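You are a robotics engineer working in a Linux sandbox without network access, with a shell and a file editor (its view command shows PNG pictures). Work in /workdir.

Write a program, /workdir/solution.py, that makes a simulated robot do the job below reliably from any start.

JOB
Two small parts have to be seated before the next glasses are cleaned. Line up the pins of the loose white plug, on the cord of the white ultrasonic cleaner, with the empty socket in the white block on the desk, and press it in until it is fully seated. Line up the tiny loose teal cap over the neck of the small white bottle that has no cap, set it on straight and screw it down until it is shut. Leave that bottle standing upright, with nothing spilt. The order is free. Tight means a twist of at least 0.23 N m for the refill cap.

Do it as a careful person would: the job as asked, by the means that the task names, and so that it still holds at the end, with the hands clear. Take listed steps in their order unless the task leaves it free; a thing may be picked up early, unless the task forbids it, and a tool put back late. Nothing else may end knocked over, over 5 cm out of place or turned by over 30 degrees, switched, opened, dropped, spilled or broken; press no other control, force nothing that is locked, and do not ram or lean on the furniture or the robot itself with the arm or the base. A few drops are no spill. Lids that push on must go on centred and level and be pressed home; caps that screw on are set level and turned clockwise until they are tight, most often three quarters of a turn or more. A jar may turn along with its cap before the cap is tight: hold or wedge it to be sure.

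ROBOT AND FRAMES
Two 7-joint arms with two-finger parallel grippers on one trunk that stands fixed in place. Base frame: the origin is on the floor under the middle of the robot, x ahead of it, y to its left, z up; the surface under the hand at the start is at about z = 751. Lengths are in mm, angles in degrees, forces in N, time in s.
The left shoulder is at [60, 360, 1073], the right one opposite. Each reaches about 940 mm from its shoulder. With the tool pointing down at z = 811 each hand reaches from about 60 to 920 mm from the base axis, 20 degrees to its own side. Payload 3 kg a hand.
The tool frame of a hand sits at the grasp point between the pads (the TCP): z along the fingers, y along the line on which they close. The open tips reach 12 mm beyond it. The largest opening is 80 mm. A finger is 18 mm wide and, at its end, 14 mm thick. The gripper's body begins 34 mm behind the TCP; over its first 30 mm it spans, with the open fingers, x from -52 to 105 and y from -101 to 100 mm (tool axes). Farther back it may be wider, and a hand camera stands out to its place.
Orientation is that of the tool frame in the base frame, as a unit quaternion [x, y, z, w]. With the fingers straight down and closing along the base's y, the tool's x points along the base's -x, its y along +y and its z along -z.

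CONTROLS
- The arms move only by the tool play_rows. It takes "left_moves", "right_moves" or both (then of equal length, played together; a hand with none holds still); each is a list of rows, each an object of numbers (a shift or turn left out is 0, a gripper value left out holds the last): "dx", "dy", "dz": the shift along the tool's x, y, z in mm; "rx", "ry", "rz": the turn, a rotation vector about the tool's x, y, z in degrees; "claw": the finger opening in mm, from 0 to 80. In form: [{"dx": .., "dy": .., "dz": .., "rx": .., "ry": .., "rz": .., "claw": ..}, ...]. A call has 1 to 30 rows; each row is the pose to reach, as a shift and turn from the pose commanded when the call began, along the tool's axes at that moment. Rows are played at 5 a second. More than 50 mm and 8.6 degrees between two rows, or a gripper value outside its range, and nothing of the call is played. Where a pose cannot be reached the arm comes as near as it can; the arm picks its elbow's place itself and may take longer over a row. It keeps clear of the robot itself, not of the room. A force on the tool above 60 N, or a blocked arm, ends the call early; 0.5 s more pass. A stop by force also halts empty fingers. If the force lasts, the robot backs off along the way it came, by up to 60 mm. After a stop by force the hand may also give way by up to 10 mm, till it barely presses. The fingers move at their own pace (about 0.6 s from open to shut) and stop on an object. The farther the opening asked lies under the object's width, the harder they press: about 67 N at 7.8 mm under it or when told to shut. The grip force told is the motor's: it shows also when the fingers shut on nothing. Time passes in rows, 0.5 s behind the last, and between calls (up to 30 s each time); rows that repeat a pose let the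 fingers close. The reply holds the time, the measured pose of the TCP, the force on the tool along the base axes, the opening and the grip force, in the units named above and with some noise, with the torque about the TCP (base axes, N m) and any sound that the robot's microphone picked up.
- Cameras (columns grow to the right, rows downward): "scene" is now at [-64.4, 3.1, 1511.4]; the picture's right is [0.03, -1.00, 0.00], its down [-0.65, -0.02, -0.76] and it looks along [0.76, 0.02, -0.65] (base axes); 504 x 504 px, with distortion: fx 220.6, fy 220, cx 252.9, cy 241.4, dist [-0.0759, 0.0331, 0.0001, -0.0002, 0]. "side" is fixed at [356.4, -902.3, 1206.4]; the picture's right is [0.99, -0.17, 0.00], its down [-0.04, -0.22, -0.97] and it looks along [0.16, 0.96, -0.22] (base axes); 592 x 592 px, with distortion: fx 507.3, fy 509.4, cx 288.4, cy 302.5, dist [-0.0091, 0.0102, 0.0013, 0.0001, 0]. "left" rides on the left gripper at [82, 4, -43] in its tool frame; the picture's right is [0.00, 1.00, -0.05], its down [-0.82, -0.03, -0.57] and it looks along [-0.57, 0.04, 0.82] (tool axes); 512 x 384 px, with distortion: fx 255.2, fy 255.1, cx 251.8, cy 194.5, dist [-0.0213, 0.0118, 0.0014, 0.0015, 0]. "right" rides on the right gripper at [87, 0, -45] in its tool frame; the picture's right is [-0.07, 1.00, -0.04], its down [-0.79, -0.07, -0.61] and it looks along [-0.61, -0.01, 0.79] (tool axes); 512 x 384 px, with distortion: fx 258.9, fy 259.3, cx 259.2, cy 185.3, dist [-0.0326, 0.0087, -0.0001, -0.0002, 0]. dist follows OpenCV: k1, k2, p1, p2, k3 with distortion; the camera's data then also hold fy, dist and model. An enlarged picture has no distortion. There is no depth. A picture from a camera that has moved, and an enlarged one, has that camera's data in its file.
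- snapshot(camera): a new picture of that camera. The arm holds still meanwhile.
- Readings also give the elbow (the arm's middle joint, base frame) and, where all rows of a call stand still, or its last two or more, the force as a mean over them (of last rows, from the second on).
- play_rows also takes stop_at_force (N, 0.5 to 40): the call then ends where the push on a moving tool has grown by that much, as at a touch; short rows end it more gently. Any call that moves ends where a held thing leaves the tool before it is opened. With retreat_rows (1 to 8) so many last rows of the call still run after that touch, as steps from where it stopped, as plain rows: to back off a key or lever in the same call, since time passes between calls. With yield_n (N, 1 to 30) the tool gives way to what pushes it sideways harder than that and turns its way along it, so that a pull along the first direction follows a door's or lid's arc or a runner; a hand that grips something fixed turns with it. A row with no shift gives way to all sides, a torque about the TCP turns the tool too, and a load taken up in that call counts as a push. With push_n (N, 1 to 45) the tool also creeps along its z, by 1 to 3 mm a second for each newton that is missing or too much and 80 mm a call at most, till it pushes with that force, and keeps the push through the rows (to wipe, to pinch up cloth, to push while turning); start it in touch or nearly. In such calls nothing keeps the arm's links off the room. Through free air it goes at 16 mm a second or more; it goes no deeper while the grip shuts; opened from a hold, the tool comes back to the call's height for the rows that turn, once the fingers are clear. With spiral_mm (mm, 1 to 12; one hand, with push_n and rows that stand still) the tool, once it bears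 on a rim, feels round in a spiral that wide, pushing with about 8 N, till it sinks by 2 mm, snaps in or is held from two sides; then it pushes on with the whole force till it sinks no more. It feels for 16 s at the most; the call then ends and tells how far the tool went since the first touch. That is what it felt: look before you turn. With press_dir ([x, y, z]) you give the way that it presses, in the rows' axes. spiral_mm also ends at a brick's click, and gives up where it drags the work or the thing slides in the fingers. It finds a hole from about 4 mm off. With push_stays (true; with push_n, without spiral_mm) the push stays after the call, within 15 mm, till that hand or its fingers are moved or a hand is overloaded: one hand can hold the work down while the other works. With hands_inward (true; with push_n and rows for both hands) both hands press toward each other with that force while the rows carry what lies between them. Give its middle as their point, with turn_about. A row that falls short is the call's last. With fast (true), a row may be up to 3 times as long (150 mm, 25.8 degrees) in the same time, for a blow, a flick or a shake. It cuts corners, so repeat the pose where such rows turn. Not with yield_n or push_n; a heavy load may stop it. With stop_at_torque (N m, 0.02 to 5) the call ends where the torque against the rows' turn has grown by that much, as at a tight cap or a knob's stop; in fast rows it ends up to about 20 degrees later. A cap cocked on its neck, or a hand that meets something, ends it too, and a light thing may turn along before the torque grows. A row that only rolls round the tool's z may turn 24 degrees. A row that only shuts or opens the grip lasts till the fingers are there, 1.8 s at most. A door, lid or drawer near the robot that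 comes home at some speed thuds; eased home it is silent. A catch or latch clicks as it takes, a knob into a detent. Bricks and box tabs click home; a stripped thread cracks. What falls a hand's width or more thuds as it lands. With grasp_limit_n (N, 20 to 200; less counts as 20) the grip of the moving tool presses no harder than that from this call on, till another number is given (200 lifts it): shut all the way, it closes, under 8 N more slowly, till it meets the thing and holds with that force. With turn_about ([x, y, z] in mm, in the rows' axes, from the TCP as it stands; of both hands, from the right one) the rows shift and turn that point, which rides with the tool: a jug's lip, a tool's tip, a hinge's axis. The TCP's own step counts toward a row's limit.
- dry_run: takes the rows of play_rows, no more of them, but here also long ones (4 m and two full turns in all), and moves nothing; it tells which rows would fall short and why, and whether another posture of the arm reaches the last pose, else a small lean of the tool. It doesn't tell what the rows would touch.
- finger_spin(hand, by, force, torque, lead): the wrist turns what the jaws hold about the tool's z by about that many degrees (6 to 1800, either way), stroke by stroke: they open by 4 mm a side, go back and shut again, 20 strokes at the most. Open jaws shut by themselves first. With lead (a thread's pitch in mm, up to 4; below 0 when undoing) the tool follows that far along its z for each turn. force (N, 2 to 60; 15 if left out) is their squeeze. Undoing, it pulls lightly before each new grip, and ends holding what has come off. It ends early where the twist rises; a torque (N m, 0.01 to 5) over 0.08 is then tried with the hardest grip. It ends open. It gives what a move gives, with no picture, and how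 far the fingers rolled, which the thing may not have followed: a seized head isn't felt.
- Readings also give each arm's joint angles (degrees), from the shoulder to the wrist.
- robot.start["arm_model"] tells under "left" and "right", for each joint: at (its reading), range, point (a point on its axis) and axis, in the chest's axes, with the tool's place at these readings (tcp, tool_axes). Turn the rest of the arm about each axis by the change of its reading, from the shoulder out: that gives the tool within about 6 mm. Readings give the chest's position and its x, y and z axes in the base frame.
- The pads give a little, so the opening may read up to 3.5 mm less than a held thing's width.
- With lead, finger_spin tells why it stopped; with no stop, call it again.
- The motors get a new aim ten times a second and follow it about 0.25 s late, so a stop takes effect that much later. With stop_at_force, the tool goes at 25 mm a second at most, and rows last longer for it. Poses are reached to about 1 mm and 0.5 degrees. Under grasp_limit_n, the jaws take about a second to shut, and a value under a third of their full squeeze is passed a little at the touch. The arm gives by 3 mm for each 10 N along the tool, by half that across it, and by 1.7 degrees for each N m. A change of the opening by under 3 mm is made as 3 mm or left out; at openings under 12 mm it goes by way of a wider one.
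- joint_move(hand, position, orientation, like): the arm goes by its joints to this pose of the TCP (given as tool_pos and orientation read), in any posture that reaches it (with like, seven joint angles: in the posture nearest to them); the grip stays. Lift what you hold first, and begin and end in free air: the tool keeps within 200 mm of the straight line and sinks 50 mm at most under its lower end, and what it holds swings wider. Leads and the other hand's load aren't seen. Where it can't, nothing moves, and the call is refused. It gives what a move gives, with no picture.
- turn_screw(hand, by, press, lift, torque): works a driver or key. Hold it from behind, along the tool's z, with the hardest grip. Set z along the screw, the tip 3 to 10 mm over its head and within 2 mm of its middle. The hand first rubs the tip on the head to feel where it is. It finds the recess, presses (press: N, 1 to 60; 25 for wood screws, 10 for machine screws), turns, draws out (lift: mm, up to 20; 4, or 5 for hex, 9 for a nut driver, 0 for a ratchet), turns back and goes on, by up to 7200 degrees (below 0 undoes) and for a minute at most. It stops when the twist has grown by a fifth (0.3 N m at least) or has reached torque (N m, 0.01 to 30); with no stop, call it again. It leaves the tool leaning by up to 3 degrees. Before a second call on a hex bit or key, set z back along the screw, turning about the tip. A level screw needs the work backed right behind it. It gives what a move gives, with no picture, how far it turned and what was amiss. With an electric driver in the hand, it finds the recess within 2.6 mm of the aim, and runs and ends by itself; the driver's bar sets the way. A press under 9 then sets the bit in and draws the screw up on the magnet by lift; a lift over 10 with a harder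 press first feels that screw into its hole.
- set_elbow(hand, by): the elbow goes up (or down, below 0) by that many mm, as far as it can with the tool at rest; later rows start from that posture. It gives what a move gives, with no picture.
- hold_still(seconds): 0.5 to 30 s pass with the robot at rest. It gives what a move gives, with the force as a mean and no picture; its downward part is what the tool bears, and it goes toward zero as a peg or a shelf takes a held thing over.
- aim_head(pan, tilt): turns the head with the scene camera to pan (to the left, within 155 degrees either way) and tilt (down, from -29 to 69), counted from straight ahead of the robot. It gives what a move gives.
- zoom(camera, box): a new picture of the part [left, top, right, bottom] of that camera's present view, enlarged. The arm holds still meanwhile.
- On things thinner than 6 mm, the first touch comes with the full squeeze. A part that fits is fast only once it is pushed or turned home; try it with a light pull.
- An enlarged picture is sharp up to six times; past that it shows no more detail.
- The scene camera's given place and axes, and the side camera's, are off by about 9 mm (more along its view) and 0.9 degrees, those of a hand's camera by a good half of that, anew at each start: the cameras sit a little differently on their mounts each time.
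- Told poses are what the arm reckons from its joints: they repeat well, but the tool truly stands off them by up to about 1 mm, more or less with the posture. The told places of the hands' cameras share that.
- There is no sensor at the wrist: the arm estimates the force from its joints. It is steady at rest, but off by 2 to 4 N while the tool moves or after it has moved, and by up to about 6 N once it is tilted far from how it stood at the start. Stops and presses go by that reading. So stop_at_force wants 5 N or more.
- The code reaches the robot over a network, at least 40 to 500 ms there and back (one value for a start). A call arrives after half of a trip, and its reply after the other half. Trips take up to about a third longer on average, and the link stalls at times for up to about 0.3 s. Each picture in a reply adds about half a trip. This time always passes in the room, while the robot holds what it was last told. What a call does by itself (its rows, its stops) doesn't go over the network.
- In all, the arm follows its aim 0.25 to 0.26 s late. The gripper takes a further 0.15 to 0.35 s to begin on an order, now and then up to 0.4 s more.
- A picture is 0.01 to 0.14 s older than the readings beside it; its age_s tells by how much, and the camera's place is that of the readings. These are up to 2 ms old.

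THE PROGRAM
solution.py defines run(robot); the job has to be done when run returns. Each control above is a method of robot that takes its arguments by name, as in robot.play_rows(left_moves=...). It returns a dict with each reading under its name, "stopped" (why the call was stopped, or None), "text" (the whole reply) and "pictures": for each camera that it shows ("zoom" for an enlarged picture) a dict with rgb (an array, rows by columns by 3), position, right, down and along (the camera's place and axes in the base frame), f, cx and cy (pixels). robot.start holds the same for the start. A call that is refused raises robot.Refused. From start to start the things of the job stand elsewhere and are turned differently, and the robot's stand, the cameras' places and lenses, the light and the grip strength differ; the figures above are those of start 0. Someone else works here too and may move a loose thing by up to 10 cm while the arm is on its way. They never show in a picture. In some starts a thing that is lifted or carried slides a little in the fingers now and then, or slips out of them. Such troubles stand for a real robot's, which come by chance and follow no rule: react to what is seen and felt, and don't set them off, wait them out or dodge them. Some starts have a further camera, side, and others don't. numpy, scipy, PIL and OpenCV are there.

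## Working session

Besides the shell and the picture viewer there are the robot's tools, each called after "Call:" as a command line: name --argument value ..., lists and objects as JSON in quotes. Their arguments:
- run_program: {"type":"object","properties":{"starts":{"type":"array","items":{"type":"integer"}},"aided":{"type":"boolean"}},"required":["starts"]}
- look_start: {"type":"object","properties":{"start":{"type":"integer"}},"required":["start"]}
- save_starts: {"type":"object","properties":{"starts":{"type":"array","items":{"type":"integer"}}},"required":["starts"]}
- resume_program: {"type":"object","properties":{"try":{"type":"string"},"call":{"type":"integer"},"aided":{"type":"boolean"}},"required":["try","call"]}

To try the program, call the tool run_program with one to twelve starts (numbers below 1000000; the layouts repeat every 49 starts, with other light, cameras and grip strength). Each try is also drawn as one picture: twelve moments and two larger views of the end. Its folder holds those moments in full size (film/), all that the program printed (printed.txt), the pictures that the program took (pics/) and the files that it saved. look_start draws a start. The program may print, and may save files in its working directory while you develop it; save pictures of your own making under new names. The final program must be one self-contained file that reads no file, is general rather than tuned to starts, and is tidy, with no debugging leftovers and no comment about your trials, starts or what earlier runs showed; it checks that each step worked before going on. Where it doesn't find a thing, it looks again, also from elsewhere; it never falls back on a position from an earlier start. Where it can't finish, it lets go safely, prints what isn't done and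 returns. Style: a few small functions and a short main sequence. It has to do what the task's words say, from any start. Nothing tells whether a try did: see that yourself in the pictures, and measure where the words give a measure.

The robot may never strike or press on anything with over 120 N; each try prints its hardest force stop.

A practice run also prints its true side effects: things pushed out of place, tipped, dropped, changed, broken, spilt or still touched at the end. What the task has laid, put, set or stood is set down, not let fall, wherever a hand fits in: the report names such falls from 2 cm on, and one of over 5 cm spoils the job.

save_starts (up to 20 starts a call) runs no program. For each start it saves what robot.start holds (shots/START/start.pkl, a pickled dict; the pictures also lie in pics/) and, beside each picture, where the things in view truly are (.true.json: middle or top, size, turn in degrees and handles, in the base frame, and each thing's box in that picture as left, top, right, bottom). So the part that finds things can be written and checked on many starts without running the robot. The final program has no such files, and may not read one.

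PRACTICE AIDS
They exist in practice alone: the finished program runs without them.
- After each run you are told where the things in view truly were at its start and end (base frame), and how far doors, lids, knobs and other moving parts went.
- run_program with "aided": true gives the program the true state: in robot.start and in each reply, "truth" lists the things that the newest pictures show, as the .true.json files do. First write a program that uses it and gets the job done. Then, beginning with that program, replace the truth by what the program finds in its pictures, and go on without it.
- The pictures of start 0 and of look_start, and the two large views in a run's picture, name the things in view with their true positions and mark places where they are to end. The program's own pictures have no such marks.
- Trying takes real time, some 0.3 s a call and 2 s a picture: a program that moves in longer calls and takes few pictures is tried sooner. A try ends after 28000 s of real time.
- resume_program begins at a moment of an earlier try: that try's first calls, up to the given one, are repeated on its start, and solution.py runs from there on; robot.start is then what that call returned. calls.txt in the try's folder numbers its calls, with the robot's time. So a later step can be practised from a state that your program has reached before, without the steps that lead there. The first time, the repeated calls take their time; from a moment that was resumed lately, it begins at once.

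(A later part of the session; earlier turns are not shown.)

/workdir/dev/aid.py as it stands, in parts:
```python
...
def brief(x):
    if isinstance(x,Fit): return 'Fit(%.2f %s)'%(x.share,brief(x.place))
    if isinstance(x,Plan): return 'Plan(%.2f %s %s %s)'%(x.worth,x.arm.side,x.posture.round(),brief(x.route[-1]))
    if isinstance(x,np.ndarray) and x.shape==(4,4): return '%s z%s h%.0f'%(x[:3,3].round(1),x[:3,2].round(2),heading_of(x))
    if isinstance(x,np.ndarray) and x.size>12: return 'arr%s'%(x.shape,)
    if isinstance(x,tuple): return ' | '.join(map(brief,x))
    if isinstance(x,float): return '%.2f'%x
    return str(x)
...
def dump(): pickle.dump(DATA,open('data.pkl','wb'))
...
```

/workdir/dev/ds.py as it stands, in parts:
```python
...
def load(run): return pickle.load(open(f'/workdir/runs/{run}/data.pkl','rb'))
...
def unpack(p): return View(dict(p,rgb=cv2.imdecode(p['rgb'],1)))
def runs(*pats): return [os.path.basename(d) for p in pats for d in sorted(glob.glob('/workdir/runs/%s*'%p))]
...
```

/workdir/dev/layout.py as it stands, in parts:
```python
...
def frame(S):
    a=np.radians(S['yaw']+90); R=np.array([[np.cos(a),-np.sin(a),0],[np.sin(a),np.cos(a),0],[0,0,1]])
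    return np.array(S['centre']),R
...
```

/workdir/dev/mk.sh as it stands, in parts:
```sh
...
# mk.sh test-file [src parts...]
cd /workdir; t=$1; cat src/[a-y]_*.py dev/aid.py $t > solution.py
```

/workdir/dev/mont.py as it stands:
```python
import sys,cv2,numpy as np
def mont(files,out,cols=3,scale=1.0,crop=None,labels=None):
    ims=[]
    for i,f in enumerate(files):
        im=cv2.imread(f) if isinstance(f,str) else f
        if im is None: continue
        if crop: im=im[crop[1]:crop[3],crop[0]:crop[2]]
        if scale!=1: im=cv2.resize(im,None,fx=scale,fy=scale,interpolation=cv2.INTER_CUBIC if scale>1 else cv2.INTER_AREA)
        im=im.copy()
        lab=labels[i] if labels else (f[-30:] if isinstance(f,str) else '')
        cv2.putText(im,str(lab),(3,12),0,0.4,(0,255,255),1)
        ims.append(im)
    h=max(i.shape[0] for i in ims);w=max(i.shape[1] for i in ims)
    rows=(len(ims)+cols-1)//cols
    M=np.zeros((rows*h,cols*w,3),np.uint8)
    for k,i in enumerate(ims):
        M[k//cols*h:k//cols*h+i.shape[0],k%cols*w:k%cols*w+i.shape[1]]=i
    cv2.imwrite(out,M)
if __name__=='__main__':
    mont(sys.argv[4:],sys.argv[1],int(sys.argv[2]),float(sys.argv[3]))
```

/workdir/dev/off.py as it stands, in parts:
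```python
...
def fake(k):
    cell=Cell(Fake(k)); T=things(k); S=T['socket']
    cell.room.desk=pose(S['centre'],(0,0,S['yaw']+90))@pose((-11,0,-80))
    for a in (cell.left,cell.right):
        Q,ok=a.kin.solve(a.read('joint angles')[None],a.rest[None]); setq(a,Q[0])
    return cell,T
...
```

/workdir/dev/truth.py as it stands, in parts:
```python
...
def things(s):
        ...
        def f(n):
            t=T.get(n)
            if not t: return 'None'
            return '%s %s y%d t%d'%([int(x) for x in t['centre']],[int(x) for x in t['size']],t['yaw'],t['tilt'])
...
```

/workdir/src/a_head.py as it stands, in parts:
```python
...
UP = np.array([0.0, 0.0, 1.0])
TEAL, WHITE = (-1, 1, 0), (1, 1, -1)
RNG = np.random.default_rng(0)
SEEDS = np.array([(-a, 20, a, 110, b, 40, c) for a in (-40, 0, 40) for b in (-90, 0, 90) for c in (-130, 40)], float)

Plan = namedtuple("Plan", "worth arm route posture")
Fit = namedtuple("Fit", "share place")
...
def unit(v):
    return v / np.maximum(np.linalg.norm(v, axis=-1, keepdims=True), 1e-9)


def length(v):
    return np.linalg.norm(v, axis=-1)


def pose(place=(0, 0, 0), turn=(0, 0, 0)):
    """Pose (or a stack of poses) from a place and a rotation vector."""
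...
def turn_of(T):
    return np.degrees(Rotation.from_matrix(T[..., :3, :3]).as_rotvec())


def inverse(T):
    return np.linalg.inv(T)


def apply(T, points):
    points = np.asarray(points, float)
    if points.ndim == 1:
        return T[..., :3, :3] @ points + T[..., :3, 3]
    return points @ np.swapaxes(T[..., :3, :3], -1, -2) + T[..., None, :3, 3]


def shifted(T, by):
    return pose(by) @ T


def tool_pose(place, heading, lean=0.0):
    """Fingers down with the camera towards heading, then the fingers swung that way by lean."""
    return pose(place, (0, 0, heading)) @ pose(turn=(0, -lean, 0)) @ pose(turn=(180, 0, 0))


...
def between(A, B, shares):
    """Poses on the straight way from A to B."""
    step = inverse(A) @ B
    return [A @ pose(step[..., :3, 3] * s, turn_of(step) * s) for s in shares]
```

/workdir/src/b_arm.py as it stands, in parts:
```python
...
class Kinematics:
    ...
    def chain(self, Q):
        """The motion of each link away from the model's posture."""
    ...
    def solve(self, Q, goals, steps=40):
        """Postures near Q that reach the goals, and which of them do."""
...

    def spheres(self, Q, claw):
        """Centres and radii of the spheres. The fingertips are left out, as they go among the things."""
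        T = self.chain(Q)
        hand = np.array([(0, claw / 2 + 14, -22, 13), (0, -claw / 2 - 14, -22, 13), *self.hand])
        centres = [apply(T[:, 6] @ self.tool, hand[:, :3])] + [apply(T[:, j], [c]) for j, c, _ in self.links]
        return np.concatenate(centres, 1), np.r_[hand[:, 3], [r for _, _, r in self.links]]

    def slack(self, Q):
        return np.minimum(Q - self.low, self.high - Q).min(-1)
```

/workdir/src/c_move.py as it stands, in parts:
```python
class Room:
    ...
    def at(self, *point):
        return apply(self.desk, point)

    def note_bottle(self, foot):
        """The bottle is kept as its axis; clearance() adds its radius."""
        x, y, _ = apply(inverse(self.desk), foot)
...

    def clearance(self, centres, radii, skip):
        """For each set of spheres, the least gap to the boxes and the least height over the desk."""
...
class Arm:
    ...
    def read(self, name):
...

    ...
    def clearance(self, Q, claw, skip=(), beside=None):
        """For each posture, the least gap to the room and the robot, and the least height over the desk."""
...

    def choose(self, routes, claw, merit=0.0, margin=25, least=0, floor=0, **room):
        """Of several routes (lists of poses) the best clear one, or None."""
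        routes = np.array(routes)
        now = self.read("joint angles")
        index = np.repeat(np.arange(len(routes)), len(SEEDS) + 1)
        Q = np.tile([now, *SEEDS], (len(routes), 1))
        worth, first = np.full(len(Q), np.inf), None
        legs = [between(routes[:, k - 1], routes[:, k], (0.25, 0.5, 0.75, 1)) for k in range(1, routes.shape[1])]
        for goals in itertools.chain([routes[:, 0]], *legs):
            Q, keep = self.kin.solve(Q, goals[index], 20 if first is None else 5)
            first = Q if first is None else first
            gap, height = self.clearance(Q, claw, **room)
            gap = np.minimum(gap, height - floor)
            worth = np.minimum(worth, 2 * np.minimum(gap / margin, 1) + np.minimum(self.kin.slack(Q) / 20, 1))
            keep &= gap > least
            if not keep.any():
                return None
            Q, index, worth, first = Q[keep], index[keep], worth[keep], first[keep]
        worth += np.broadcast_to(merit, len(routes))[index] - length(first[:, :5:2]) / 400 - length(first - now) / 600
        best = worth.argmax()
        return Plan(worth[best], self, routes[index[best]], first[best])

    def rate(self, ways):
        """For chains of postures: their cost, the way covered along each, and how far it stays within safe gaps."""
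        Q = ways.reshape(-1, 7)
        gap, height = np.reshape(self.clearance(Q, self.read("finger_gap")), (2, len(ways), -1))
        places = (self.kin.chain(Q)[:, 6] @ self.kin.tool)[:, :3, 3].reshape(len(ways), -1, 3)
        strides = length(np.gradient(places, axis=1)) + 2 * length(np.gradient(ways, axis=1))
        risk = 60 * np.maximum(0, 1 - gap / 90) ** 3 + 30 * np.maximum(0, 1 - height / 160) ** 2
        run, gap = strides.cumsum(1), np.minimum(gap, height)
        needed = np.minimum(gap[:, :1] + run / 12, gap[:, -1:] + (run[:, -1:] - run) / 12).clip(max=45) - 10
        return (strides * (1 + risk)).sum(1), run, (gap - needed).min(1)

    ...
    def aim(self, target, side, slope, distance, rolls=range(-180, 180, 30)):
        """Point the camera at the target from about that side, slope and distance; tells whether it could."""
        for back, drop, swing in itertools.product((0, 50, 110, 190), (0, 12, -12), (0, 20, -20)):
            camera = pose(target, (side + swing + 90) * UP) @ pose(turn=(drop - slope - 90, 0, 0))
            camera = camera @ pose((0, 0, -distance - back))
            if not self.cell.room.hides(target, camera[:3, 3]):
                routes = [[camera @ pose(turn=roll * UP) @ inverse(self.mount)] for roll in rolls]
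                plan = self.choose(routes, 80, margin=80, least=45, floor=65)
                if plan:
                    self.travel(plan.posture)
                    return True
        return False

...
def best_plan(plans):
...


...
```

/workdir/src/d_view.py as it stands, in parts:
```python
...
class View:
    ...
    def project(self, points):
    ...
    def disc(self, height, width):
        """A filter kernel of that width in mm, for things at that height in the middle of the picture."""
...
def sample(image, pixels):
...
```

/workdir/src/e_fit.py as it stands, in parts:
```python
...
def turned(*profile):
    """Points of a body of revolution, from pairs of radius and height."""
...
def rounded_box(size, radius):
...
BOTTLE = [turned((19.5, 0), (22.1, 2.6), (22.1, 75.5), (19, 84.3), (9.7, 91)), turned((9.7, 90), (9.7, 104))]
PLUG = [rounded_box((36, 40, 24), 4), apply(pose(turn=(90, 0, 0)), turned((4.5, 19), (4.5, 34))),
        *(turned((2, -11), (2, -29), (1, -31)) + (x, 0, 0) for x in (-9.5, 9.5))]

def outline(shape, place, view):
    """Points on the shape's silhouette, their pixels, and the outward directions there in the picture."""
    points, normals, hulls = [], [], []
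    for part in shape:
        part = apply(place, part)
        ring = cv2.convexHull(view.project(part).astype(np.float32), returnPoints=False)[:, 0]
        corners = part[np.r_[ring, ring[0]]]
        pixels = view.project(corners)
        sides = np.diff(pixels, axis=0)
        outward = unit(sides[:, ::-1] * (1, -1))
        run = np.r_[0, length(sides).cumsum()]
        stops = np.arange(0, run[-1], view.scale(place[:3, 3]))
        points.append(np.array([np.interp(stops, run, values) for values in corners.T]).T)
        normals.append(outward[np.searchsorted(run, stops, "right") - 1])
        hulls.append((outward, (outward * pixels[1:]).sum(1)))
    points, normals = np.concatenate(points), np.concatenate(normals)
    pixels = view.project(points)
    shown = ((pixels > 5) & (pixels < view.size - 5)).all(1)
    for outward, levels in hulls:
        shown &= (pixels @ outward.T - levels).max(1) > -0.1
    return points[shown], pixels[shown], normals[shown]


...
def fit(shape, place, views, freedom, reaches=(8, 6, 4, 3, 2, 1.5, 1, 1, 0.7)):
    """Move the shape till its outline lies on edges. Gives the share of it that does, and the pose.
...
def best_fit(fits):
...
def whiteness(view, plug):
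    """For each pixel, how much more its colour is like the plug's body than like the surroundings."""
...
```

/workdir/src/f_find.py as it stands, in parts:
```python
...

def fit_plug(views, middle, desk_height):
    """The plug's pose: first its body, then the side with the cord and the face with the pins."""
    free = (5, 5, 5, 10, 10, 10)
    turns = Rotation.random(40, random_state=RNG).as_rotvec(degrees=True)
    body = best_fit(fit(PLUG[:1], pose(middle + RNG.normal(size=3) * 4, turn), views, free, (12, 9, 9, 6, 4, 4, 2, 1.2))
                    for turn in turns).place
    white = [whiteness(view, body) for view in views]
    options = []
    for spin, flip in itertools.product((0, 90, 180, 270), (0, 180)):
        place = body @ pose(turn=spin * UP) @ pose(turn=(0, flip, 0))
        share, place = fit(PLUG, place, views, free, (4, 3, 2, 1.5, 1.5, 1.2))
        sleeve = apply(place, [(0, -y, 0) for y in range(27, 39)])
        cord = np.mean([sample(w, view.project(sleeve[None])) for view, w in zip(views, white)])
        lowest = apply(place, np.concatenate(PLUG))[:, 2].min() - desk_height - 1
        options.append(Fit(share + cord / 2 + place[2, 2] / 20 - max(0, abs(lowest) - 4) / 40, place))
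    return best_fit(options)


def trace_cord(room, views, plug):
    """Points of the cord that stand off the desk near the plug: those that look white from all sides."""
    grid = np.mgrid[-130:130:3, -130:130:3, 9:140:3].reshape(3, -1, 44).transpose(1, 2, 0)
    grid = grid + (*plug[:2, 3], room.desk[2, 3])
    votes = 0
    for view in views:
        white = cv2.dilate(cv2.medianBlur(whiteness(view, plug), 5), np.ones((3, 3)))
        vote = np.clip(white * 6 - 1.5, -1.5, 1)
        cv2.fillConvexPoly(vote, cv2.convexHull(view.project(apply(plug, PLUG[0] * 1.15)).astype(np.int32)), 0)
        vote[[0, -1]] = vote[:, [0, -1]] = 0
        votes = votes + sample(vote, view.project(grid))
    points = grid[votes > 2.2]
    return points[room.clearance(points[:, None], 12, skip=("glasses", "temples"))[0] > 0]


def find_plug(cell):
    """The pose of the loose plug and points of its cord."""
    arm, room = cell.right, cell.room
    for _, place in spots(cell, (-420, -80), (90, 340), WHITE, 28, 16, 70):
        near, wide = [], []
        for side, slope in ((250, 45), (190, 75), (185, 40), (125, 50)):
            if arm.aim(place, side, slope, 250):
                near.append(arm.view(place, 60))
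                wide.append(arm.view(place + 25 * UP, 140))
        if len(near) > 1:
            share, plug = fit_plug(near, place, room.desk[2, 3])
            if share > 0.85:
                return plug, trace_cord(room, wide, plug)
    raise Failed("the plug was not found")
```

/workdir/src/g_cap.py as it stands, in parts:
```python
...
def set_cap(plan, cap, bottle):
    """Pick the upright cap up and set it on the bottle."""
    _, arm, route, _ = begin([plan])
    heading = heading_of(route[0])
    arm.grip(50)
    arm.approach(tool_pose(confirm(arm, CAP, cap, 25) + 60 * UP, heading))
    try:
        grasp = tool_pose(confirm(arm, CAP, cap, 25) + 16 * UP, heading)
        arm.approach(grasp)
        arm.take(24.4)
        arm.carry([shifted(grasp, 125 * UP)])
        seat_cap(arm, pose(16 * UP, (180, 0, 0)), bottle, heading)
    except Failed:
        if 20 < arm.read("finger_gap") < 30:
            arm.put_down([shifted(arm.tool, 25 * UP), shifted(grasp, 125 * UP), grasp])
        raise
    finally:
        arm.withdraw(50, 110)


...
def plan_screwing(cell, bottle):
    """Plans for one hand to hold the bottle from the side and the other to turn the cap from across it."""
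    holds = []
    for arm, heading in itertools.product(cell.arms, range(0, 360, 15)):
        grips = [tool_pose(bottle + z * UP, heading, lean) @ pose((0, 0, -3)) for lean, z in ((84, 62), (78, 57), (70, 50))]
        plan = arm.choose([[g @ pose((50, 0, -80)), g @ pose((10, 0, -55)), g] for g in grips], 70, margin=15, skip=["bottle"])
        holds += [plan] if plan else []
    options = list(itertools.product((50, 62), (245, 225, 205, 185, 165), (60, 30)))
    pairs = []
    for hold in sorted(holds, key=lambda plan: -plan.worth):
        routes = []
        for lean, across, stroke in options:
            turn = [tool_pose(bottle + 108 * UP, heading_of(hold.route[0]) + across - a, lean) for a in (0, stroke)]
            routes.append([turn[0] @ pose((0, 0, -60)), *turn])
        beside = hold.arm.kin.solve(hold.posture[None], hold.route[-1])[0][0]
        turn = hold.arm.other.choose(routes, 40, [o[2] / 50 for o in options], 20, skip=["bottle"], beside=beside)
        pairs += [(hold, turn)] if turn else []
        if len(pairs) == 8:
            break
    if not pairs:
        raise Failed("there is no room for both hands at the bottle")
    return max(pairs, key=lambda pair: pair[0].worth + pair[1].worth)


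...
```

```bash
cd /workdir && python - <<'E'
s=open('src/e_fit.py').read()
a=s.index('PLUG = ['); b=s.index('def outline(')
s=s[:a]+'''PLUG = [rounded_box((35, 39, 23), 4), apply(pose(2 * UP, (90, 0, 0)), turned((5.2, 18.5), (5.2, 34))),
        *(turned((2.3, -11), (2.3, -29), (1.1, -31)) + (x, 0, 0) for x in (-9.5, 9.5))]


'''+s[b:]
open('src/e_fit.py','w').write(s)

s=open('src/f_find.py').read()
a=s.index('def fit_plug('); b=s.index('def find_plug(')
s=s[:a]+'''def fit_plug(views, middle, desk_height):
    """The plug's pose: first its body, then the side with the cord and the face with the pins."""
    free, fine = (5, 5, 5, 10, 10, 10), (5, 4, 3, 2, 2, 1.5, 1.2, 1.2)
    turns = Rotation.random(40, random_state=RNG).as_rotvec(degrees=True)
    body = best_fit(fit(PLUG[:1], pose(RNG.normal(middle, 5), turn), views, free, (12, 9, 9, 6, 4, 4, 2, 1.2)) for turn in turns)
    for _ in range(25):
        body = best_fit([body, fit(PLUG[:1], body.place @ pose(RNG.normal(0, 2, 3), RNG.normal(0, 12, 3)), views, free, fine)])
    white = [whiteness(view, body.place) for view in views]
    options = []
    for spin, flip in itertools.product((0, 90, 180, 270), (0, 180)):
        share, place = fit(PLUG, body.place @ pose(turn=spin * UP) @ pose(turn=(0, flip, 0)), views, free, fine[2:])
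        sleeve = apply(place, [(0, -y, 2) for y in range(27, 39)])
        cord = np.mean([sample(w, view.project(sleeve[None])) for view, w in zip(views, white)])
        lowest = apply(place, np.concatenate(PLUG))[:, 2].min() - desk_height - 1
        options.append(Fit(share + cord / 4 + place[2, 2] / 40 - max(0, abs(lowest) - 4) / 60, place))
    fit_plug.options = options
    return best_fit(options)


def trace_cord(room, views, plug):
    """Points of the cord that stand off the desk near the plug: those that look white and thin from all sides."""
    grid = np.mgrid[-130:130:3, -130:130:3, 9:140:3].reshape(3, -1, 44).transpose(1, 2, 0)
    grid = grid + (*plug[:2, 3], room.desk[2, 3])
    votes = 0
    for view in views:
        white = cv2.dilate(cv2.medianBlur(whiteness(view, plug), 5), np.ones((3, 3)))
        vote = np.clip(white * 6 - 1.5, -1.5, 1)
        vote[cv2.dilate(cv2.erode(vote, view.disc(plug[2, 3], 16)), view.disc(plug[2, 3], 26)) > 0] = 0
        vote[[0, -1]] = vote[:, [0, -1]] = 0
        votes = votes + sample(vote, view.project(grid))
    points = grid[votes > 2.2]
    return points[length(points - plug[:3, 3]) > 36]


'''+s[b:]
open('src/f_find.py','w').write(s)

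s=open('src/b_arm.py').read()
a=s.index('    def spheres('); b=s.index('    def slack(')
s=s[:a]+'''    def hand_spheres(self, claw):
        """Centres and radii in the tool frame. The fingertips are left out, as they go among the things."""
        hand = np.array([(0, claw / 2 + 14, -22, 13), (0, -claw / 2 - 14, -22, 13), *self.hand])
        return hand[:, :3], hand[:, 3]

    def spheres(self, Q, claw):
        T, (hand, radii) = self.chain(Q), self.hand_spheres(claw)
        centres = [apply(T[:, 6] @ self.tool, hand)] + [apply(T[:, j], [c]) for j, c, _ in self.links]
        return np.concatenate(centres, 1), np.r_[radii, [r for _, _, r in self.links]]

'''+s[b:]
open('src/b_arm.py','w').write(s)

s=open('src/a_head.py').read()
s=s.replace('"worth arm route posture"','"worth arm index route postures"')
s=s.replace('''    return pose(place, (0, 0, heading)) @ pose(turn=(0, -lean, 0)) @ pose(turn=(180, 0, 0))''','''    return pose(place, (0, 0, heading)) @ pose(turn=(0, -lean, 0)) @ pose(turn=(180, 0, 0))''')
open('src/a_head.py','w').write(s)

s=open('src/c_move.py').read()
a=s.index('    def choose('); b=s.index('    def rate(')
s=s[:a]+'''    def choose(self, routes, claw, merit=0.0, margin=25, least=0, floor=0, skip=(), beside=None):
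        """Of several routes (lists of poses) the best that the arm can follow clear of everything, or None."""
        routes, now, (hand, radii) = np.array(routes), self.read("joint angles"), self.kin.hand_spheres(claw)
        gap, height = self.cell.room.clearance(apply(routes.reshape(-1, 4, 4), hand), radii, skip)
        gap = np.minimum(gap, height - floor).reshape(len(routes), -1).min(1)
        merit = np.broadcast_to(merit, len(routes))
        promise = np.where(gap > least, merit + 2 * np.minimum(gap / margin, 1), -np.inf)
        order, best = np.argsort(-promise)[:min(600, (gap > least).sum())], None
        for batch in (order[k:k + 30] for k in range(0, len(order), 30)):
            if best and best.worth > promise[batch[0]] + 0.3:
                break
            index = np.repeat(batch, len(SEEDS) + 1)
            Q = np.tile([now, *SEEDS], (len(batch), 1))[:, None]
            ease = np.full(len(Q), np.inf)
            for step in range(4 * routes.shape[1] - 3):
                goals, = between(routes[index, step // 4], routes[index, (step + 3) // 4], [step % 4 / 4])
                postures, keep = self.kin.solve(Q[:, -1], goals, 5 if step else 20)
                gap_now, height = self.clearance(postures, claw, skip, beside)
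                gap_now = np.minimum(gap_now, height - floor)
                ease = np.minimum(ease, 2 * np.minimum(gap_now / margin, 1) + np.minimum(self.kin.slack(postures) / 20, 1))
                keep &= gap_now > least
                Q, index, ease = np.concatenate([Q, postures[:, None]], 1)[keep], index[keep], ease[keep]
                if not len(Q):
                    break
            worth = ease + merit[index] - length(Q[:, 1, :5:2]) / 400 - length(Q[:, 1] - now) / 600
            best = best_plan([best] + [Plan(w, self, i, routes[i], q[1::4]) for w, i, q in zip(worth, index, Q)])
        return best

'''+s[b:]
s=s.replace("plan.posture)","plan.postures[0])")
open('src/c_move.py','w').write(s)
s=open('src/g_cap.py').read()
s=s.replace("hold.arm.kin.solve(hold.posture[None], hold.route[-1])[0][0]","hold.postures[-1]").replace(".posture)",".postures[0])").replace("_, arm, route, _ = begin","_, arm, _, route, _ = begin")
open('src/g_cap.py','w').write(s)
s=open('dev/aid.py').read()
s=s.replace("x.posture.round()","x.postures[0].round()")
open('dev/aid.py','w').write(s)
E
cat > src/h_plug.py <<'E'
# ---------------------------------------------------------------- the plug

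def seat_of(room, out=0.0):
    """The plug's pose in the socket, cord down, or that far out of it."""
    return room.desk @ pose((-12 - out, 0, 80), (0, 0, -90)) @ pose(turn=(90, 0, 0))


def turn_about_middle(T, turn):
    return pose(T[..., :3, 3], turn) @ pose(turn=turn_of(T))


def tangle(grasp, cord, claw):
    """How badly the hand gets into the cord on its way to that grasp, from 0 to about 3."""
    x, y, z = apply(inverse(grasp), cord).T
    fingers = (abs(x) < 13) & (abs(y) < claw / 2 + 22) & (z < 14)
    body = (z < -28) & (((abs(x) < 30) & (abs(y) < 105)) | ((x > -55) & (x < 115) & (abs(y) < 28)))
    return 2 * np.tanh(fingers.sum() / 60) + np.tanh(body.sum() / 150)


def side_grasps(plug, cord, slants):
    """Ways to take the plug by its sides: tool pose, the plug's pose in the hand once it is squared, and merit."""
    for skew, level in itertools.product((0, 15, -15, 28, -28, 38, -38), (1, 0)):
        across = unit(apply(pose(turn=skew * UP), plug[:3, 0] * (1, 1, level)))
        angle = np.degrees(np.arccos(min(1, across @ plug[:3, 0])))
        if angle < 39 and (level or abs(plug[2, 0]) > 0.1):
            squared = turn_about_middle(plug, angle * unit(np.cross(plug[:3, 0], across)))
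            for slant, way_round in itertools.product(slants, (1, -1)):
                grip = tool_pose((0, 2 + max(0, slant - 45) / 5, 6), 90 * way_round, -slant * way_round)
                yield squared @ grip, inverse(grip), -(angle / 28) ** 2 - tangle(squared @ grip, cord, PLUG_CLAW)


def plan_plugging(cell, plug, cord):
    """A plan that takes the plug from the desk to the socket in one grasp, and the plug's pose in the hand."""
    routes, merits, holds = [], [], []
    for grasp, held, merit in side_grasps(plug, cord, range(10, 80, 8)):
        ready, home = (seat_of(cell.room, out) @ inverse(held) for out in (50, 8))
        slant = np.degrees(np.arccos(-held[2, 2]))
        turn = turn_of(ready @ inverse(grasp))
        for turn, spot in itertools.product((turn, turn - 360 * unit(turn)), ((-190, 90, 90), (-250, 70, 120))):
            if length(turn) < 235:
                turning = [pose(cell.room.at(*spot), turn * share) @ pose(turn=turn_of(grasp)) for share in (0, 0.5, 1)]
                routes.append([grasp @ pose(-75 * UP), grasp, shifted(grasp, 20 * UP), *turning, ready, home])
                merits.append(merit - ((slant - 40) / 30) ** 2 - abs(turn[2] + 50) / 300)
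                holds.append(held)
    plan = routes and best_plan(arm.choose(routes, PLUG_CLAW, merits, margin=20, least=5) for arm in cell.arms)
    return plan and (plan, holds[plan.index])


E
sed -i 's/^RNG = np/PLUG_CLAW = 60\nRNG = np/' src/a_head.py
cat >> dev/off.py <<'E'
RAISED=(0,13,17,20,22,27,28,32,33,37,43,44,47)
def guess_plug(k,T):
    t=T['ultrasonic cleaner plug']; tilt=t['tilt']*(-1 if k in RAISED else 1)
    return pose(t['centre'],t['yaw']*UP)@pose(turn=(tilt,0,0))@pose(9.5*UP)
E
cat > /tmp/a.py <<'E'
exec(open('/workdir/dev/ds.py').read())
real={int(r.split('start')[1])%49:r for r in runs('029')}
for k in map(int,sys.argv[1:]):
    cell,T=fake(k); cell.room.note_bottle(np.array(T['refill bottle']['centre'])); plug=guess_plug(k,T); cord=np.zeros((0,3))
    if k in real:
        D=load(real[k]); f=D['fit_plug'][0]; sh,plug=fit_plug([unpack(p) for p in f['views']],f['middle'],f['z']); cord=trace_cord(cell.room,[unpack(p) for p in D['cord'][0]['views']],plug)
        pickle.dump((plug,cord),open(f'/tmp/plug{k}.pkl','wb'))
        print('   fit',np.sort([o.share for o in fit_plug.options])[::-1][:3],len(cord))
    L=inverse(cell.room.desk)@plug; t=time.time(); r=plan_plugging(cell,plug,cord)
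    print(k,L[:2,3].round(),'psi %d'%np.degrees(np.arctan2(L[1,1],L[0,1])),'pitch %d'%np.degrees(np.arcsin(L[2,1])),'%.0fs'%(time.time()-t),end=' ')
    if not r: print('NONE'); continue
    p,h=r; print(p.arm.side[0],'w %.1f'%p.worth,'slant %d'%np.degrees(np.arccos(-h[2,2])+.001),'top' if h[0,1]>0 else 'low','skew %d'%length(turn_of(inverse(plug)@p.route[1]@h)),'tangle %.1f'%tangle(p.route[1],cord,60),p.postures[-1].round(),flush=True)
E
export OMP_NUM_THREADS=1 OPENBLAS_NUM_THREADS=1; (timeout 560 python /tmp/a.py $(seq 0 24) > /tmp/o1 2>&1 & timeout 560 python /tmp/a.py $(seq 25 48) > /tmp/o2 2>&1; wait); cat /tmp/o1 /tmp/o2 | sed -E 's/\.( |\])/\1/g; s/ +/ /g'
```

```text
0 [-222 201] psi -52 pitch -17 1s r w 1.1 slant 42 low skew 15 tangle 0.0 [ 55 67 -47 86 118 13 -70]
 fit [1.08 1.03 0.83] 621
1 [ 25 208] psi 170 pitch 28 0s NONE
2 [ 14 110] psi 34 pitch 25 0s NONE
3 [-263 131] psi 111 pitch 25 1s l w 2.5 slant 34 top skew 0 tangle 0.0 [ 37 80 -5 37 -64 31 -93]
4 [-113 148] psi -98 pitch 29 1s r w 0.8 slant 58 low skew 14 tangle 0.0 [ 28 61 -18 75 11 16 16]
5 [-198 160] psi 153 pitch 13 4s r w 2.0 slant 42 low skew 0 tangle 0.0 [ 24 76 -22 53 13 7 15]
6 [-139 197] psi 146 pitch 26 1s r w 1.2 slant 42 low skew 14 tangle 0.0 [ 45 53 -32 110 11 -19 28]
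7 [ 2 125] psi 43 pitch 24 0s NONE
 fit [1.13 0.94 0.88] 854
8 [-16 140] psi 129 pitch 28 0s NONE
 fit [1.19 0.99 0.9 ] 490
9 [-232 71] psi -65 pitch 31 3s r w 2.0 slant 50 top skew 0 tangle 0.3 [ 9 79 11 39 -34 25 -148]
10 [-129 118] psi -126 pitch 47 1s r w 0.7 slant 58 top skew 15 tangle 0.0 [ 4 43 5 101 -61 8 -115]
11 [-95 210] psi 169 pitch 26 0s r w 0.1 slant 50 low skew 28 tangle 0.0 [ 44 48 -29 106 -8 -6 41]
12 [-237 190] psi 111 pitch 23 2s r w 2.4 slant 42 low skew 0 tangle 0.0 [ 32 69 -25 69 10 1 22]
13 [-158 170] psi 50 pitch -28 0s NONE
14 [-239 186] psi -169 pitch 1 3s r w 1.9 slant 42 low skew 0 tangle 0.0 [ -4 84 47 48 -100 28 62]
15 [-66 187] psi -11 pitch 0 0s NONE
16 [-49 114] psi 19 pitch 37 0s NONE
17 [-218 176] psi -168 pitch -46 0s NONE
18 [-151 88] psi 54 pitch 18 1s l w 1.7 slant 10 top skew 0 tangle 0.0 [ 58 65 -30 75 -106 36 -27]
19 [-46 109] psi -150 pitch 29 1s r w 0.2 slant 66 low skew 0 tangle 0.0 [ 58 63 -53 91 70 34 -24]
20 [-229 133] psi -107 pitch -13 2s r w 1.9 slant 42 low skew 0 tangle 0.0 [ 48 76 -48 75 95 10 -40]
21 [-76 71] psi 99 pitch 28 1s r w -0.5 slant 66 low skew 28 tangle 0.0 [ 23 63 -14 64 7 32 16]
22 [-179 195] psi -107 pitch -24 1s r w 1.2 slant 34 low skew 0 tangle 0.0 [ 79 83 -65 100 138 14 -58]
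 fit [1.15 0.87 0.78] 168
23 [-67 107] psi 49 pitch 25 0s NONE
24 [-206 243] psi -105 pitch 34 1s r w 1.2 slant 58 top skew 15 tangle 0.0 [ 1 55 10 80 -44 19 -132]
25 [-194 128] psi 102 pitch 48 3s r w 2.5 slant 42 low skew 0 tangle 0.0 [ 37 76 -31 59 24 6 16]
26 [-61 146] psi -155 pitch 30 1s r w 1.0 slant 58 low skew 14 tangle 0.0 [ 35 75 -41 58 48 29 -3]
27 [-211 207] psi -145 pitch -8 1s l w 2.1 slant 42 low skew 0 tangle 0.0 [ 47 79 -23 42 -25 28 68]
28 [-113 181] psi 62 pitch -25 0s NONE
29 [-249 106] psi -134 pitch 1 1s l w 2.1 slant 42 low skew 0 tangle 0.0 [ 56 74 -36 62 -9 16 62]
30 [-186 128] psi -88 pitch 13 1s r w 2.3 slant 42 top skew 0 tangle 0.0 [ 14 58 -16 77 -74 -2 -90]
31 [-126 220] psi -145 pitch 26 1s r w 1.1 slant 50 top skew 14 tangle 0.0 [ 4 61 10 70 -54 14 -127]
32 [-255 231] psi -56 pitch -45 0s NONE
 fit [1.12 0.74 0.74] 181
33 [ 37 188] psi -27 pitch 11 0s NONE
 fit [1.15 1.02 0.86] 436
34 [ 0 178] psi -143 pitch 29 0s NONE
 fit [1.15 0.99 0.76] 954
35 [-190 204] psi -156 pitch 16 2s r w 1.2 slant 42 top skew 14 tangle 0.0 [ -24 52 32 95 -128 19 -70]
 fit [1.18 0.91 0.9 ] 438
36 [-234 175] psi 39 pitch 0 0s NONE
37 [-218 180] psi -17 pitch -28 0s NONE
38 [-193 141] psi 153 pitch 28 1s l w 2.3 slant 26 top skew 0 tangle 0.0 [ 40 63 -3 66 -102 31 -56]
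39 [-196 203] psi -51 pitch 45 1s r w 2.0 slant 42 top skew 14 tangle 0.0 [ 1 71 5 56 -58 10 -121]
 fit [1.2 0.85 0.74] 616
40 [-276 178] psi 164 pitch 0 3s r w 1.9 slant 42 low skew 0 tangle 0.0 [ 18 87 -16 29 -5 18 28]
41 [-233 176] psi 134 pitch 4 1s l w 2.1 slant 18 top skew 0 tangle 0.0 [ 41 72 -18 54 -95 28 -52]
 fit [1.15 0.83 0.77] 667
42 [-135 182] psi 108 pitch 16 1s r w 2.0 slant 42 low skew 14 tangle 0.0 [ 30 61 -25 84 -2 -7 31]
43 [-219 88] psi 30 pitch -1 0s r w 1.0 slant 18 top skew 27 tangle 0.0 [ 27 48 -14 93 -143 33 -15]
44 [-19 136] psi -78 pitch -19 0s NONE
 fit [1.09 1.04 0.85] 576
45 [ 23 148] psi 157 pitch 29 0s NONE
 fit [1.17 1.01 0.89] 448
46 [-61 131] psi 153 pitch 27 1s r w 0.3 slant 58 low skew 27 tangle 0.0 [ 37 72 -31 56 30 27 7]
47 [-263 177] psi -172 pitch -3 3s r w 1.9 slant 42 low skew 0 tangle 0.0 [ -41 84 72 98 -138 55 84]
48 [-232 174] psi 170 pitch 0 3s r w 1.3 slant 26 top skew 14 tangle 0.0 [ 16 85 -9 32 -80 6 -87]
```

```bash
cd /workdir && sed -i 's|place\[2, 2\] / 40 - max|place[2, 2] / 20 - max|' src/f_find.py && cat > src/h_plug.py <<'E'
# ---------------------------------------------------------------- the plug

def seat_of(room, out=0.0):
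    """The plug's pose in the socket, cord down, or that far out of it."""
    return room.desk @ pose((-11.5 - out, 0, 80), (0, 0, -90)) @ pose(turn=(90, 0, 0))


def swung(T, turn):
    """The pose turned about its own origin, by a rotation vector in the base's axes."""
    return pose(T[:3, 3], turn) @ pose(turn=turn_of(T))


def hindrance(room, grasp, cord):
    """How badly the hand gets into the cord, or its fingertips into other things, on the way to a grasp."""
    x, y, z = apply(inverse(grasp), cord).T
    fingers = (abs(x) < 13) & (abs(y) < PLUG_CLAW / 2 + 22) & (z < 14)
    body = (z < -28) & (((abs(x) < 30) & (abs(y) < 105)) | ((x > -55) & (x < 115) & (abs(y) < 28)))
    tips = apply(grasp, [(0, side * (PLUG_CLAW / 2 + 7), 3) for side in (1, -1)])
    return 2 * np.tanh(fingers.sum() / 40) + np.tanh(body.sum() / 100) + max(0, 6 - np.min(room.clearance(tips[None], 12, ())))


def side_grasps(plug, slants):
    """Ways to take the plug by its sides: tool pose, the plug's pose in the hand once it is squared, and merit."""
    for skew, level in itertools.product((0, 15, -15, 28, -28, 36, -36), (1, 0)):
        across = unit(apply(pose(turn=skew * UP), plug[:3, 0] * (1, 1, level)))
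        angle = np.degrees(np.arccos(min(1, across @ plug[:3, 0])))
        if angle < 39 and (level or abs(plug[2, 0]) > 0.1):
            squared = swung(plug, angle * unit(np.cross(plug[:3, 0], across)))
            for slant, way_round in itertools.product(slants, (1, -1)):
                grip = tool_pose((0, 0, 0), 90 * way_round, -slant * way_round) @ pose(-7 * UP)
                yield squared @ grip, inverse(grip), -(angle / 28) ** 2


def end_grasps(plug):
    """The same for taking it by its ends, beside the cord, as is needed to roll it over."""
    for slant, way_round in itertools.product(range(0, 360, 10), (0, 180)):
        grip = tool_pose(2 * UP, way_round, slant) @ pose(-19.5 * UP)
        yield plug @ grip, inverse(grip), -1 - abs(grip[2, 2]) ** 8


def plan_plugging(cell, plug, cord):
    """A plan that takes the plug from the desk to the socket in one grasp, or None."""
    routes, merits = [], []
    for grasp, held, merit in side_grasps(plug, range(10, 70, 8)):
        ready, home = (seat_of(cell.room, out) @ inverse(held) for out in (50, 8))
        merit -= hindrance(cell.room, grasp, cord) + ((np.degrees(np.arccos(-held[2, 2])) - 40) / 30) ** 2
        turn = turn_of(ready @ inverse(grasp))
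        for turn, spot in itertools.product((turn, turn - 360 * unit(turn)), ((-190, 90, 90), (-250, 70, 120))):
            if length(turn) < 235 and merit > -4:
                turning = [shifted(swung(grasp, turn * share), cell.room.at(*spot) - grasp[:3, 3]) for share in (0, 0.5, 1)]
                routes.append([grasp @ pose(-75 * UP), grasp, shifted(grasp, 20 * UP), *turning, ready, home])
                merits.append(merit - abs(turn[2] + 50) / 300)
    return best_plan(arm.choose(routes, PLUG_CLAW, merits, margin=20, least=5) for arm in cell.arms if routes)


def plan_shifting(cell, plug, cord):
    """A plan that lays the plug on an open part of the desk, its pins as nearly down as can be, or None."""
    room, routes, merits = cell.room, [], []
    grasps = [*side_grasps(plug, range(0, 360, 10)), *end_grasps(plug)]
    picks = [[grasp @ pose(-75 * UP), grasp, shifted(grasp, 20 * UP)] for grasp, _, _ in grasps]
    gaps = cell.right.hand_gaps(picks, PLUG_CLAW)
    for pick, (grasp, held, merit) in itertools.compress(zip(picks, grasps), gaps > 3):
        merit -= hindrance(room, grasp, cord)
        for tip in (0, 25, -25, 50, -50, 70, -70):
            tipped = pose(turn=turn_of(grasp)) @ pose(turn=(0, tip, 0))
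            height = 1 - apply(tipped @ held, np.concatenate(PLUG))[:, 2].min()
            askew = np.degrees(np.arccos((tipped @ held)[2, :3] @ (0, 0.4, 0.9)))
            for swing, y in itertools.product((0, -50, 50, -100), (0, 50, 100)) if height > 17 and merit > -4 else ():
                put = pose(room.at(-210, y, height), swing * UP) @ tipped
                if length(apply(put @ held, (0, -70, 0)) - room.at(*CORD_OUTLET)) < 320:
                    out = shifted(grasp, room.at(-210, 100, 70) - grasp[:3, 3])
                    routes.append([*pick, out, shifted(put, 25 * UP), put, put @ pose(-75 * UP)])
                    merits.append(merit - askew / 20 - abs(swing + 25) / 200 - abs(tip) / 200 - y / 200)
    return best_plan(arm.choose(routes, PLUG_CLAW, merits, margin=20, least=3) for arm in cell.arms if routes)


E
python - <<'E'
s=open('/workdir/src/c_move.py').read()
a=s.index('    def choose('); b=s.index('        merit = np.broadcast_to')
s=s[:a]+'''    def hand_gaps(self, routes, claw, floor=0, skip=()):
        """For each route (a list of poses), the least gap that the hand alone has at its poses."""
        centres, radii = self.kin.hand_spheres(claw)
        gap, height = self.cell.room.clearance(apply(np.reshape(routes, (-1, 4, 4)), centres), radii, skip)
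        return np.minimum(gap, height - floor).reshape(len(routes), -1).min(1)

    def choose(self, routes, claw, merit=0.0, margin=25, least=0, floor=0, skip=(), beside=None):
        """Of several routes the best that the arm can follow clear of everything, or None."""
        routes, now, gap = np.array(routes), self.read("joint angles"), self.hand_gaps(routes, claw, floor, skip)
'''+s[b:]
s=s.replace("Plan(w, self, i, routes[i]","Plan(w, self, routes[i]")
open('/workdir/src/c_move.py','w').write(s)
E
sed -i 's/^PLUG_CLAW = 60/PLUG_CLAW = 60\nCORD_OUTLET = (-165, 292, 16)/; s/worth arm index route/worth arm route/' src/a_head.py; sed -i 's/_, arm, _, route, _ = begin/_, arm, route, _ = begin/' src/g_cap.py
cat > /tmp/b.py <<'E'
exec(open('/workdir/dev/ds.py').read())
def d(L): return '%s psi %d pitch %d roll %d'%(L[:2,3].round(),np.degrees(np.arctan2(L[1,1],L[0,1])),np.degrees(np.arcsin(L[2,1])),np.degrees(np.arctan2(L[2,0],L[2,2])))
for k in map(int,sys.argv[1:]):
    cell,T=fake(k); cell.room.note_bottle(np.array(T['refill bottle']['centre'])); plug=guess_plug(k,T); cord=np.zeros((0,3))
    if os.path.exists(f'/tmp/plug{k}.pkl'): plug,cord=pickle.load(open(f'/tmp/plug{k}.pkl','rb'))
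    if k==5: plug=cell.room.desk@pose((-150,100,14),(0,180,0))
    L=inverse(cell.room.desk)@plug; t=time.time(); p=plan_shifting(cell,plug,cord)
    print(k,d(L),'%.0fs'%(time.time()-t),end=' ')
    if not p: print('NONE'); continue
    g,h,m=min([*side_grasps(plug, range(0, 360, 10)), *end_grasps(plug)],key=lambda g:abs(g[0]-p.route[1]).sum())
    print(p.arm.side[0],'w %.1f m %.1f'%(p.worth,m),'end' if abs(h[1,1])>.9 else 'side','hind %.1f'%hindrance(cell.room,g,cord),'gap',np.minimum(*p.arm.clearance(p.postures,60)).min().round(),'->',d(inverse(cell.room.desk)@p.route[-2]@h),flush=True)
E
export OMP_NUM_THREADS=1 OPENBLAS_NUM_THREADS=1; (timeout 560 python /tmp/b.py 1 2 7 8 13 15 16 17 19 21 5 > /tmp/o1 2>&1 & timeout 560 python /tmp/b.py 23 28 32 33 34 36 37 44 45 46 11 > /tmp/o2 2>&1; wait); cat /tmp/o1 /tmp/o2 | sed -E 's/\.( |\])/\1/g; s/ +/ /g'
```

```text
1 [ 25 208] psi 170 pitch 28 roll 0 0s NONE
2 [ 14 110] psi 34 pitch 25 roll 0 1s r w 0.7 m -1.0 end hind 0.0 gap 18.0 -> [-208 -16] psi -15 pitch 24 roll 0
7 [ 2 125] psi 43 pitch 24 roll 0 1s r w 0.7 m -1.0 end hind 0.0 gap 18.0 -> [-206 -16] psi -6 pitch 25 roll 0
8 [-16 140] psi 129 pitch 28 roll 0 0s l w -1.2 m -1.7 side hind 0.0 gap 5.0 -> [-205 -1] psi 165 pitch 27 roll 0
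13 [-158 170] psi 50 pitch -28 roll 0 2s l w 1.4 m -0.3 side hind 0.0 gap 20.0 -> [-205 -1] psi -14 pitch 22 roll 0
15 [-66 187] psi -11 pitch 0 roll 0 1s r w 0.0 m -1.0 side hind 0.0 gap 12.0 -> [-205 -3] psi -34 pitch 25 roll 0
16 [-49 114] psi 19 pitch 37 roll 0 1s r w 0.7 m -0.0 side hind 0.0 gap 13.0 -> [-209 -1] psi -31 pitch 11 roll 0
17 [-218 176] psi -168 pitch -46 roll 0 2s r w 1.2 m -0.3 side hind 0.0 gap 21.0 -> [-211 -5] psi -103 pitch 24 roll 0
19 [-46 109] psi -150 pitch 29 roll 0 1s l w 1.7 m -0.0 side hind 0.0 gap 18.0 -> [-205 3] psi -149 pitch 29 roll 0
21 [-76 71] psi 99 pitch 28 roll 0 1s r w 0.4 m -1.3 end hind 0.0 gap 21.0 -> [-213 13] psi 149 pitch 29 roll 0
5 [-150 100] psi 90 pitch 0 roll -180 3s r w -3.5 m -1.0 side hind 0.2 gap 19.0 -> [-208 5] psi 68 pitch 70 roll -180
23 [-67 107] psi 49 pitch 25 roll -1 3s l w 0.8 m -1.0 side hind 0.0 gap 23.0 -> [-206 -2] psi -28 pitch 24 roll -1
28 [-113 181] psi 62 pitch -25 roll 0 1s l w 0.8 m -0.3 side hind 0.0 gap 24.0 -> [-205 -0] psi -2 pitch 0 roll 0
32 [-255 231] psi -56 pitch -45 roll 0 3s r w 1.4 m -0.3 side hind 0.0 gap 19.0 -> [-208 -5] psi -71 pitch 24 roll 0
33 [ 37 188] psi -27 pitch 11 roll 3 0s NONE
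34 [ 0 178] psi -143 pitch 29 roll 0 1s l w 0.1 m -0.3 side hind 0.0 gap 6.0 -> [-206 2] psi -158 pitch 29 roll 0
36 [-234 175] psi 39 pitch 0 roll -69 1s r w -0.3 m -1.0 end hind 0.2 gap 26.0 -> [-213 -15] psi -10 pitch 0 roll 0
37 [-218 180] psi -17 pitch -28 roll 0 2s r w 1.5 m -0.3 side hind 0.0 gap 24.0 -> [-209 -5] psi -82 pitch 22 roll 0
44 [-19 136] psi -78 pitch -19 roll 0 1s l w -0.9 m -1.0 end hind 0.0 gap 22.0 -> [-196 8] psi -78 pitch -18 roll 0
45 [ 23 148] psi 157 pitch 29 roll 0 1s r w -1.8 m -0.0 side hind 2.0 gap 4.0 -> [-205 -2] psi 157 pitch 29 roll 0
46 [-61 131] psi 153 pitch 27 roll 0 1s l w 1.7 m -0.3 side hind 0.0 gap 23.0 -> [-206 -1] psi 168 pitch 28 roll 0
11 [-95 210] psi 169 pitch 26 roll 0 1s r w -0.6 m -1.0 side hind 0.0 gap 8.0 -> [-208 48] psi 140 pitch 27 roll 0
```

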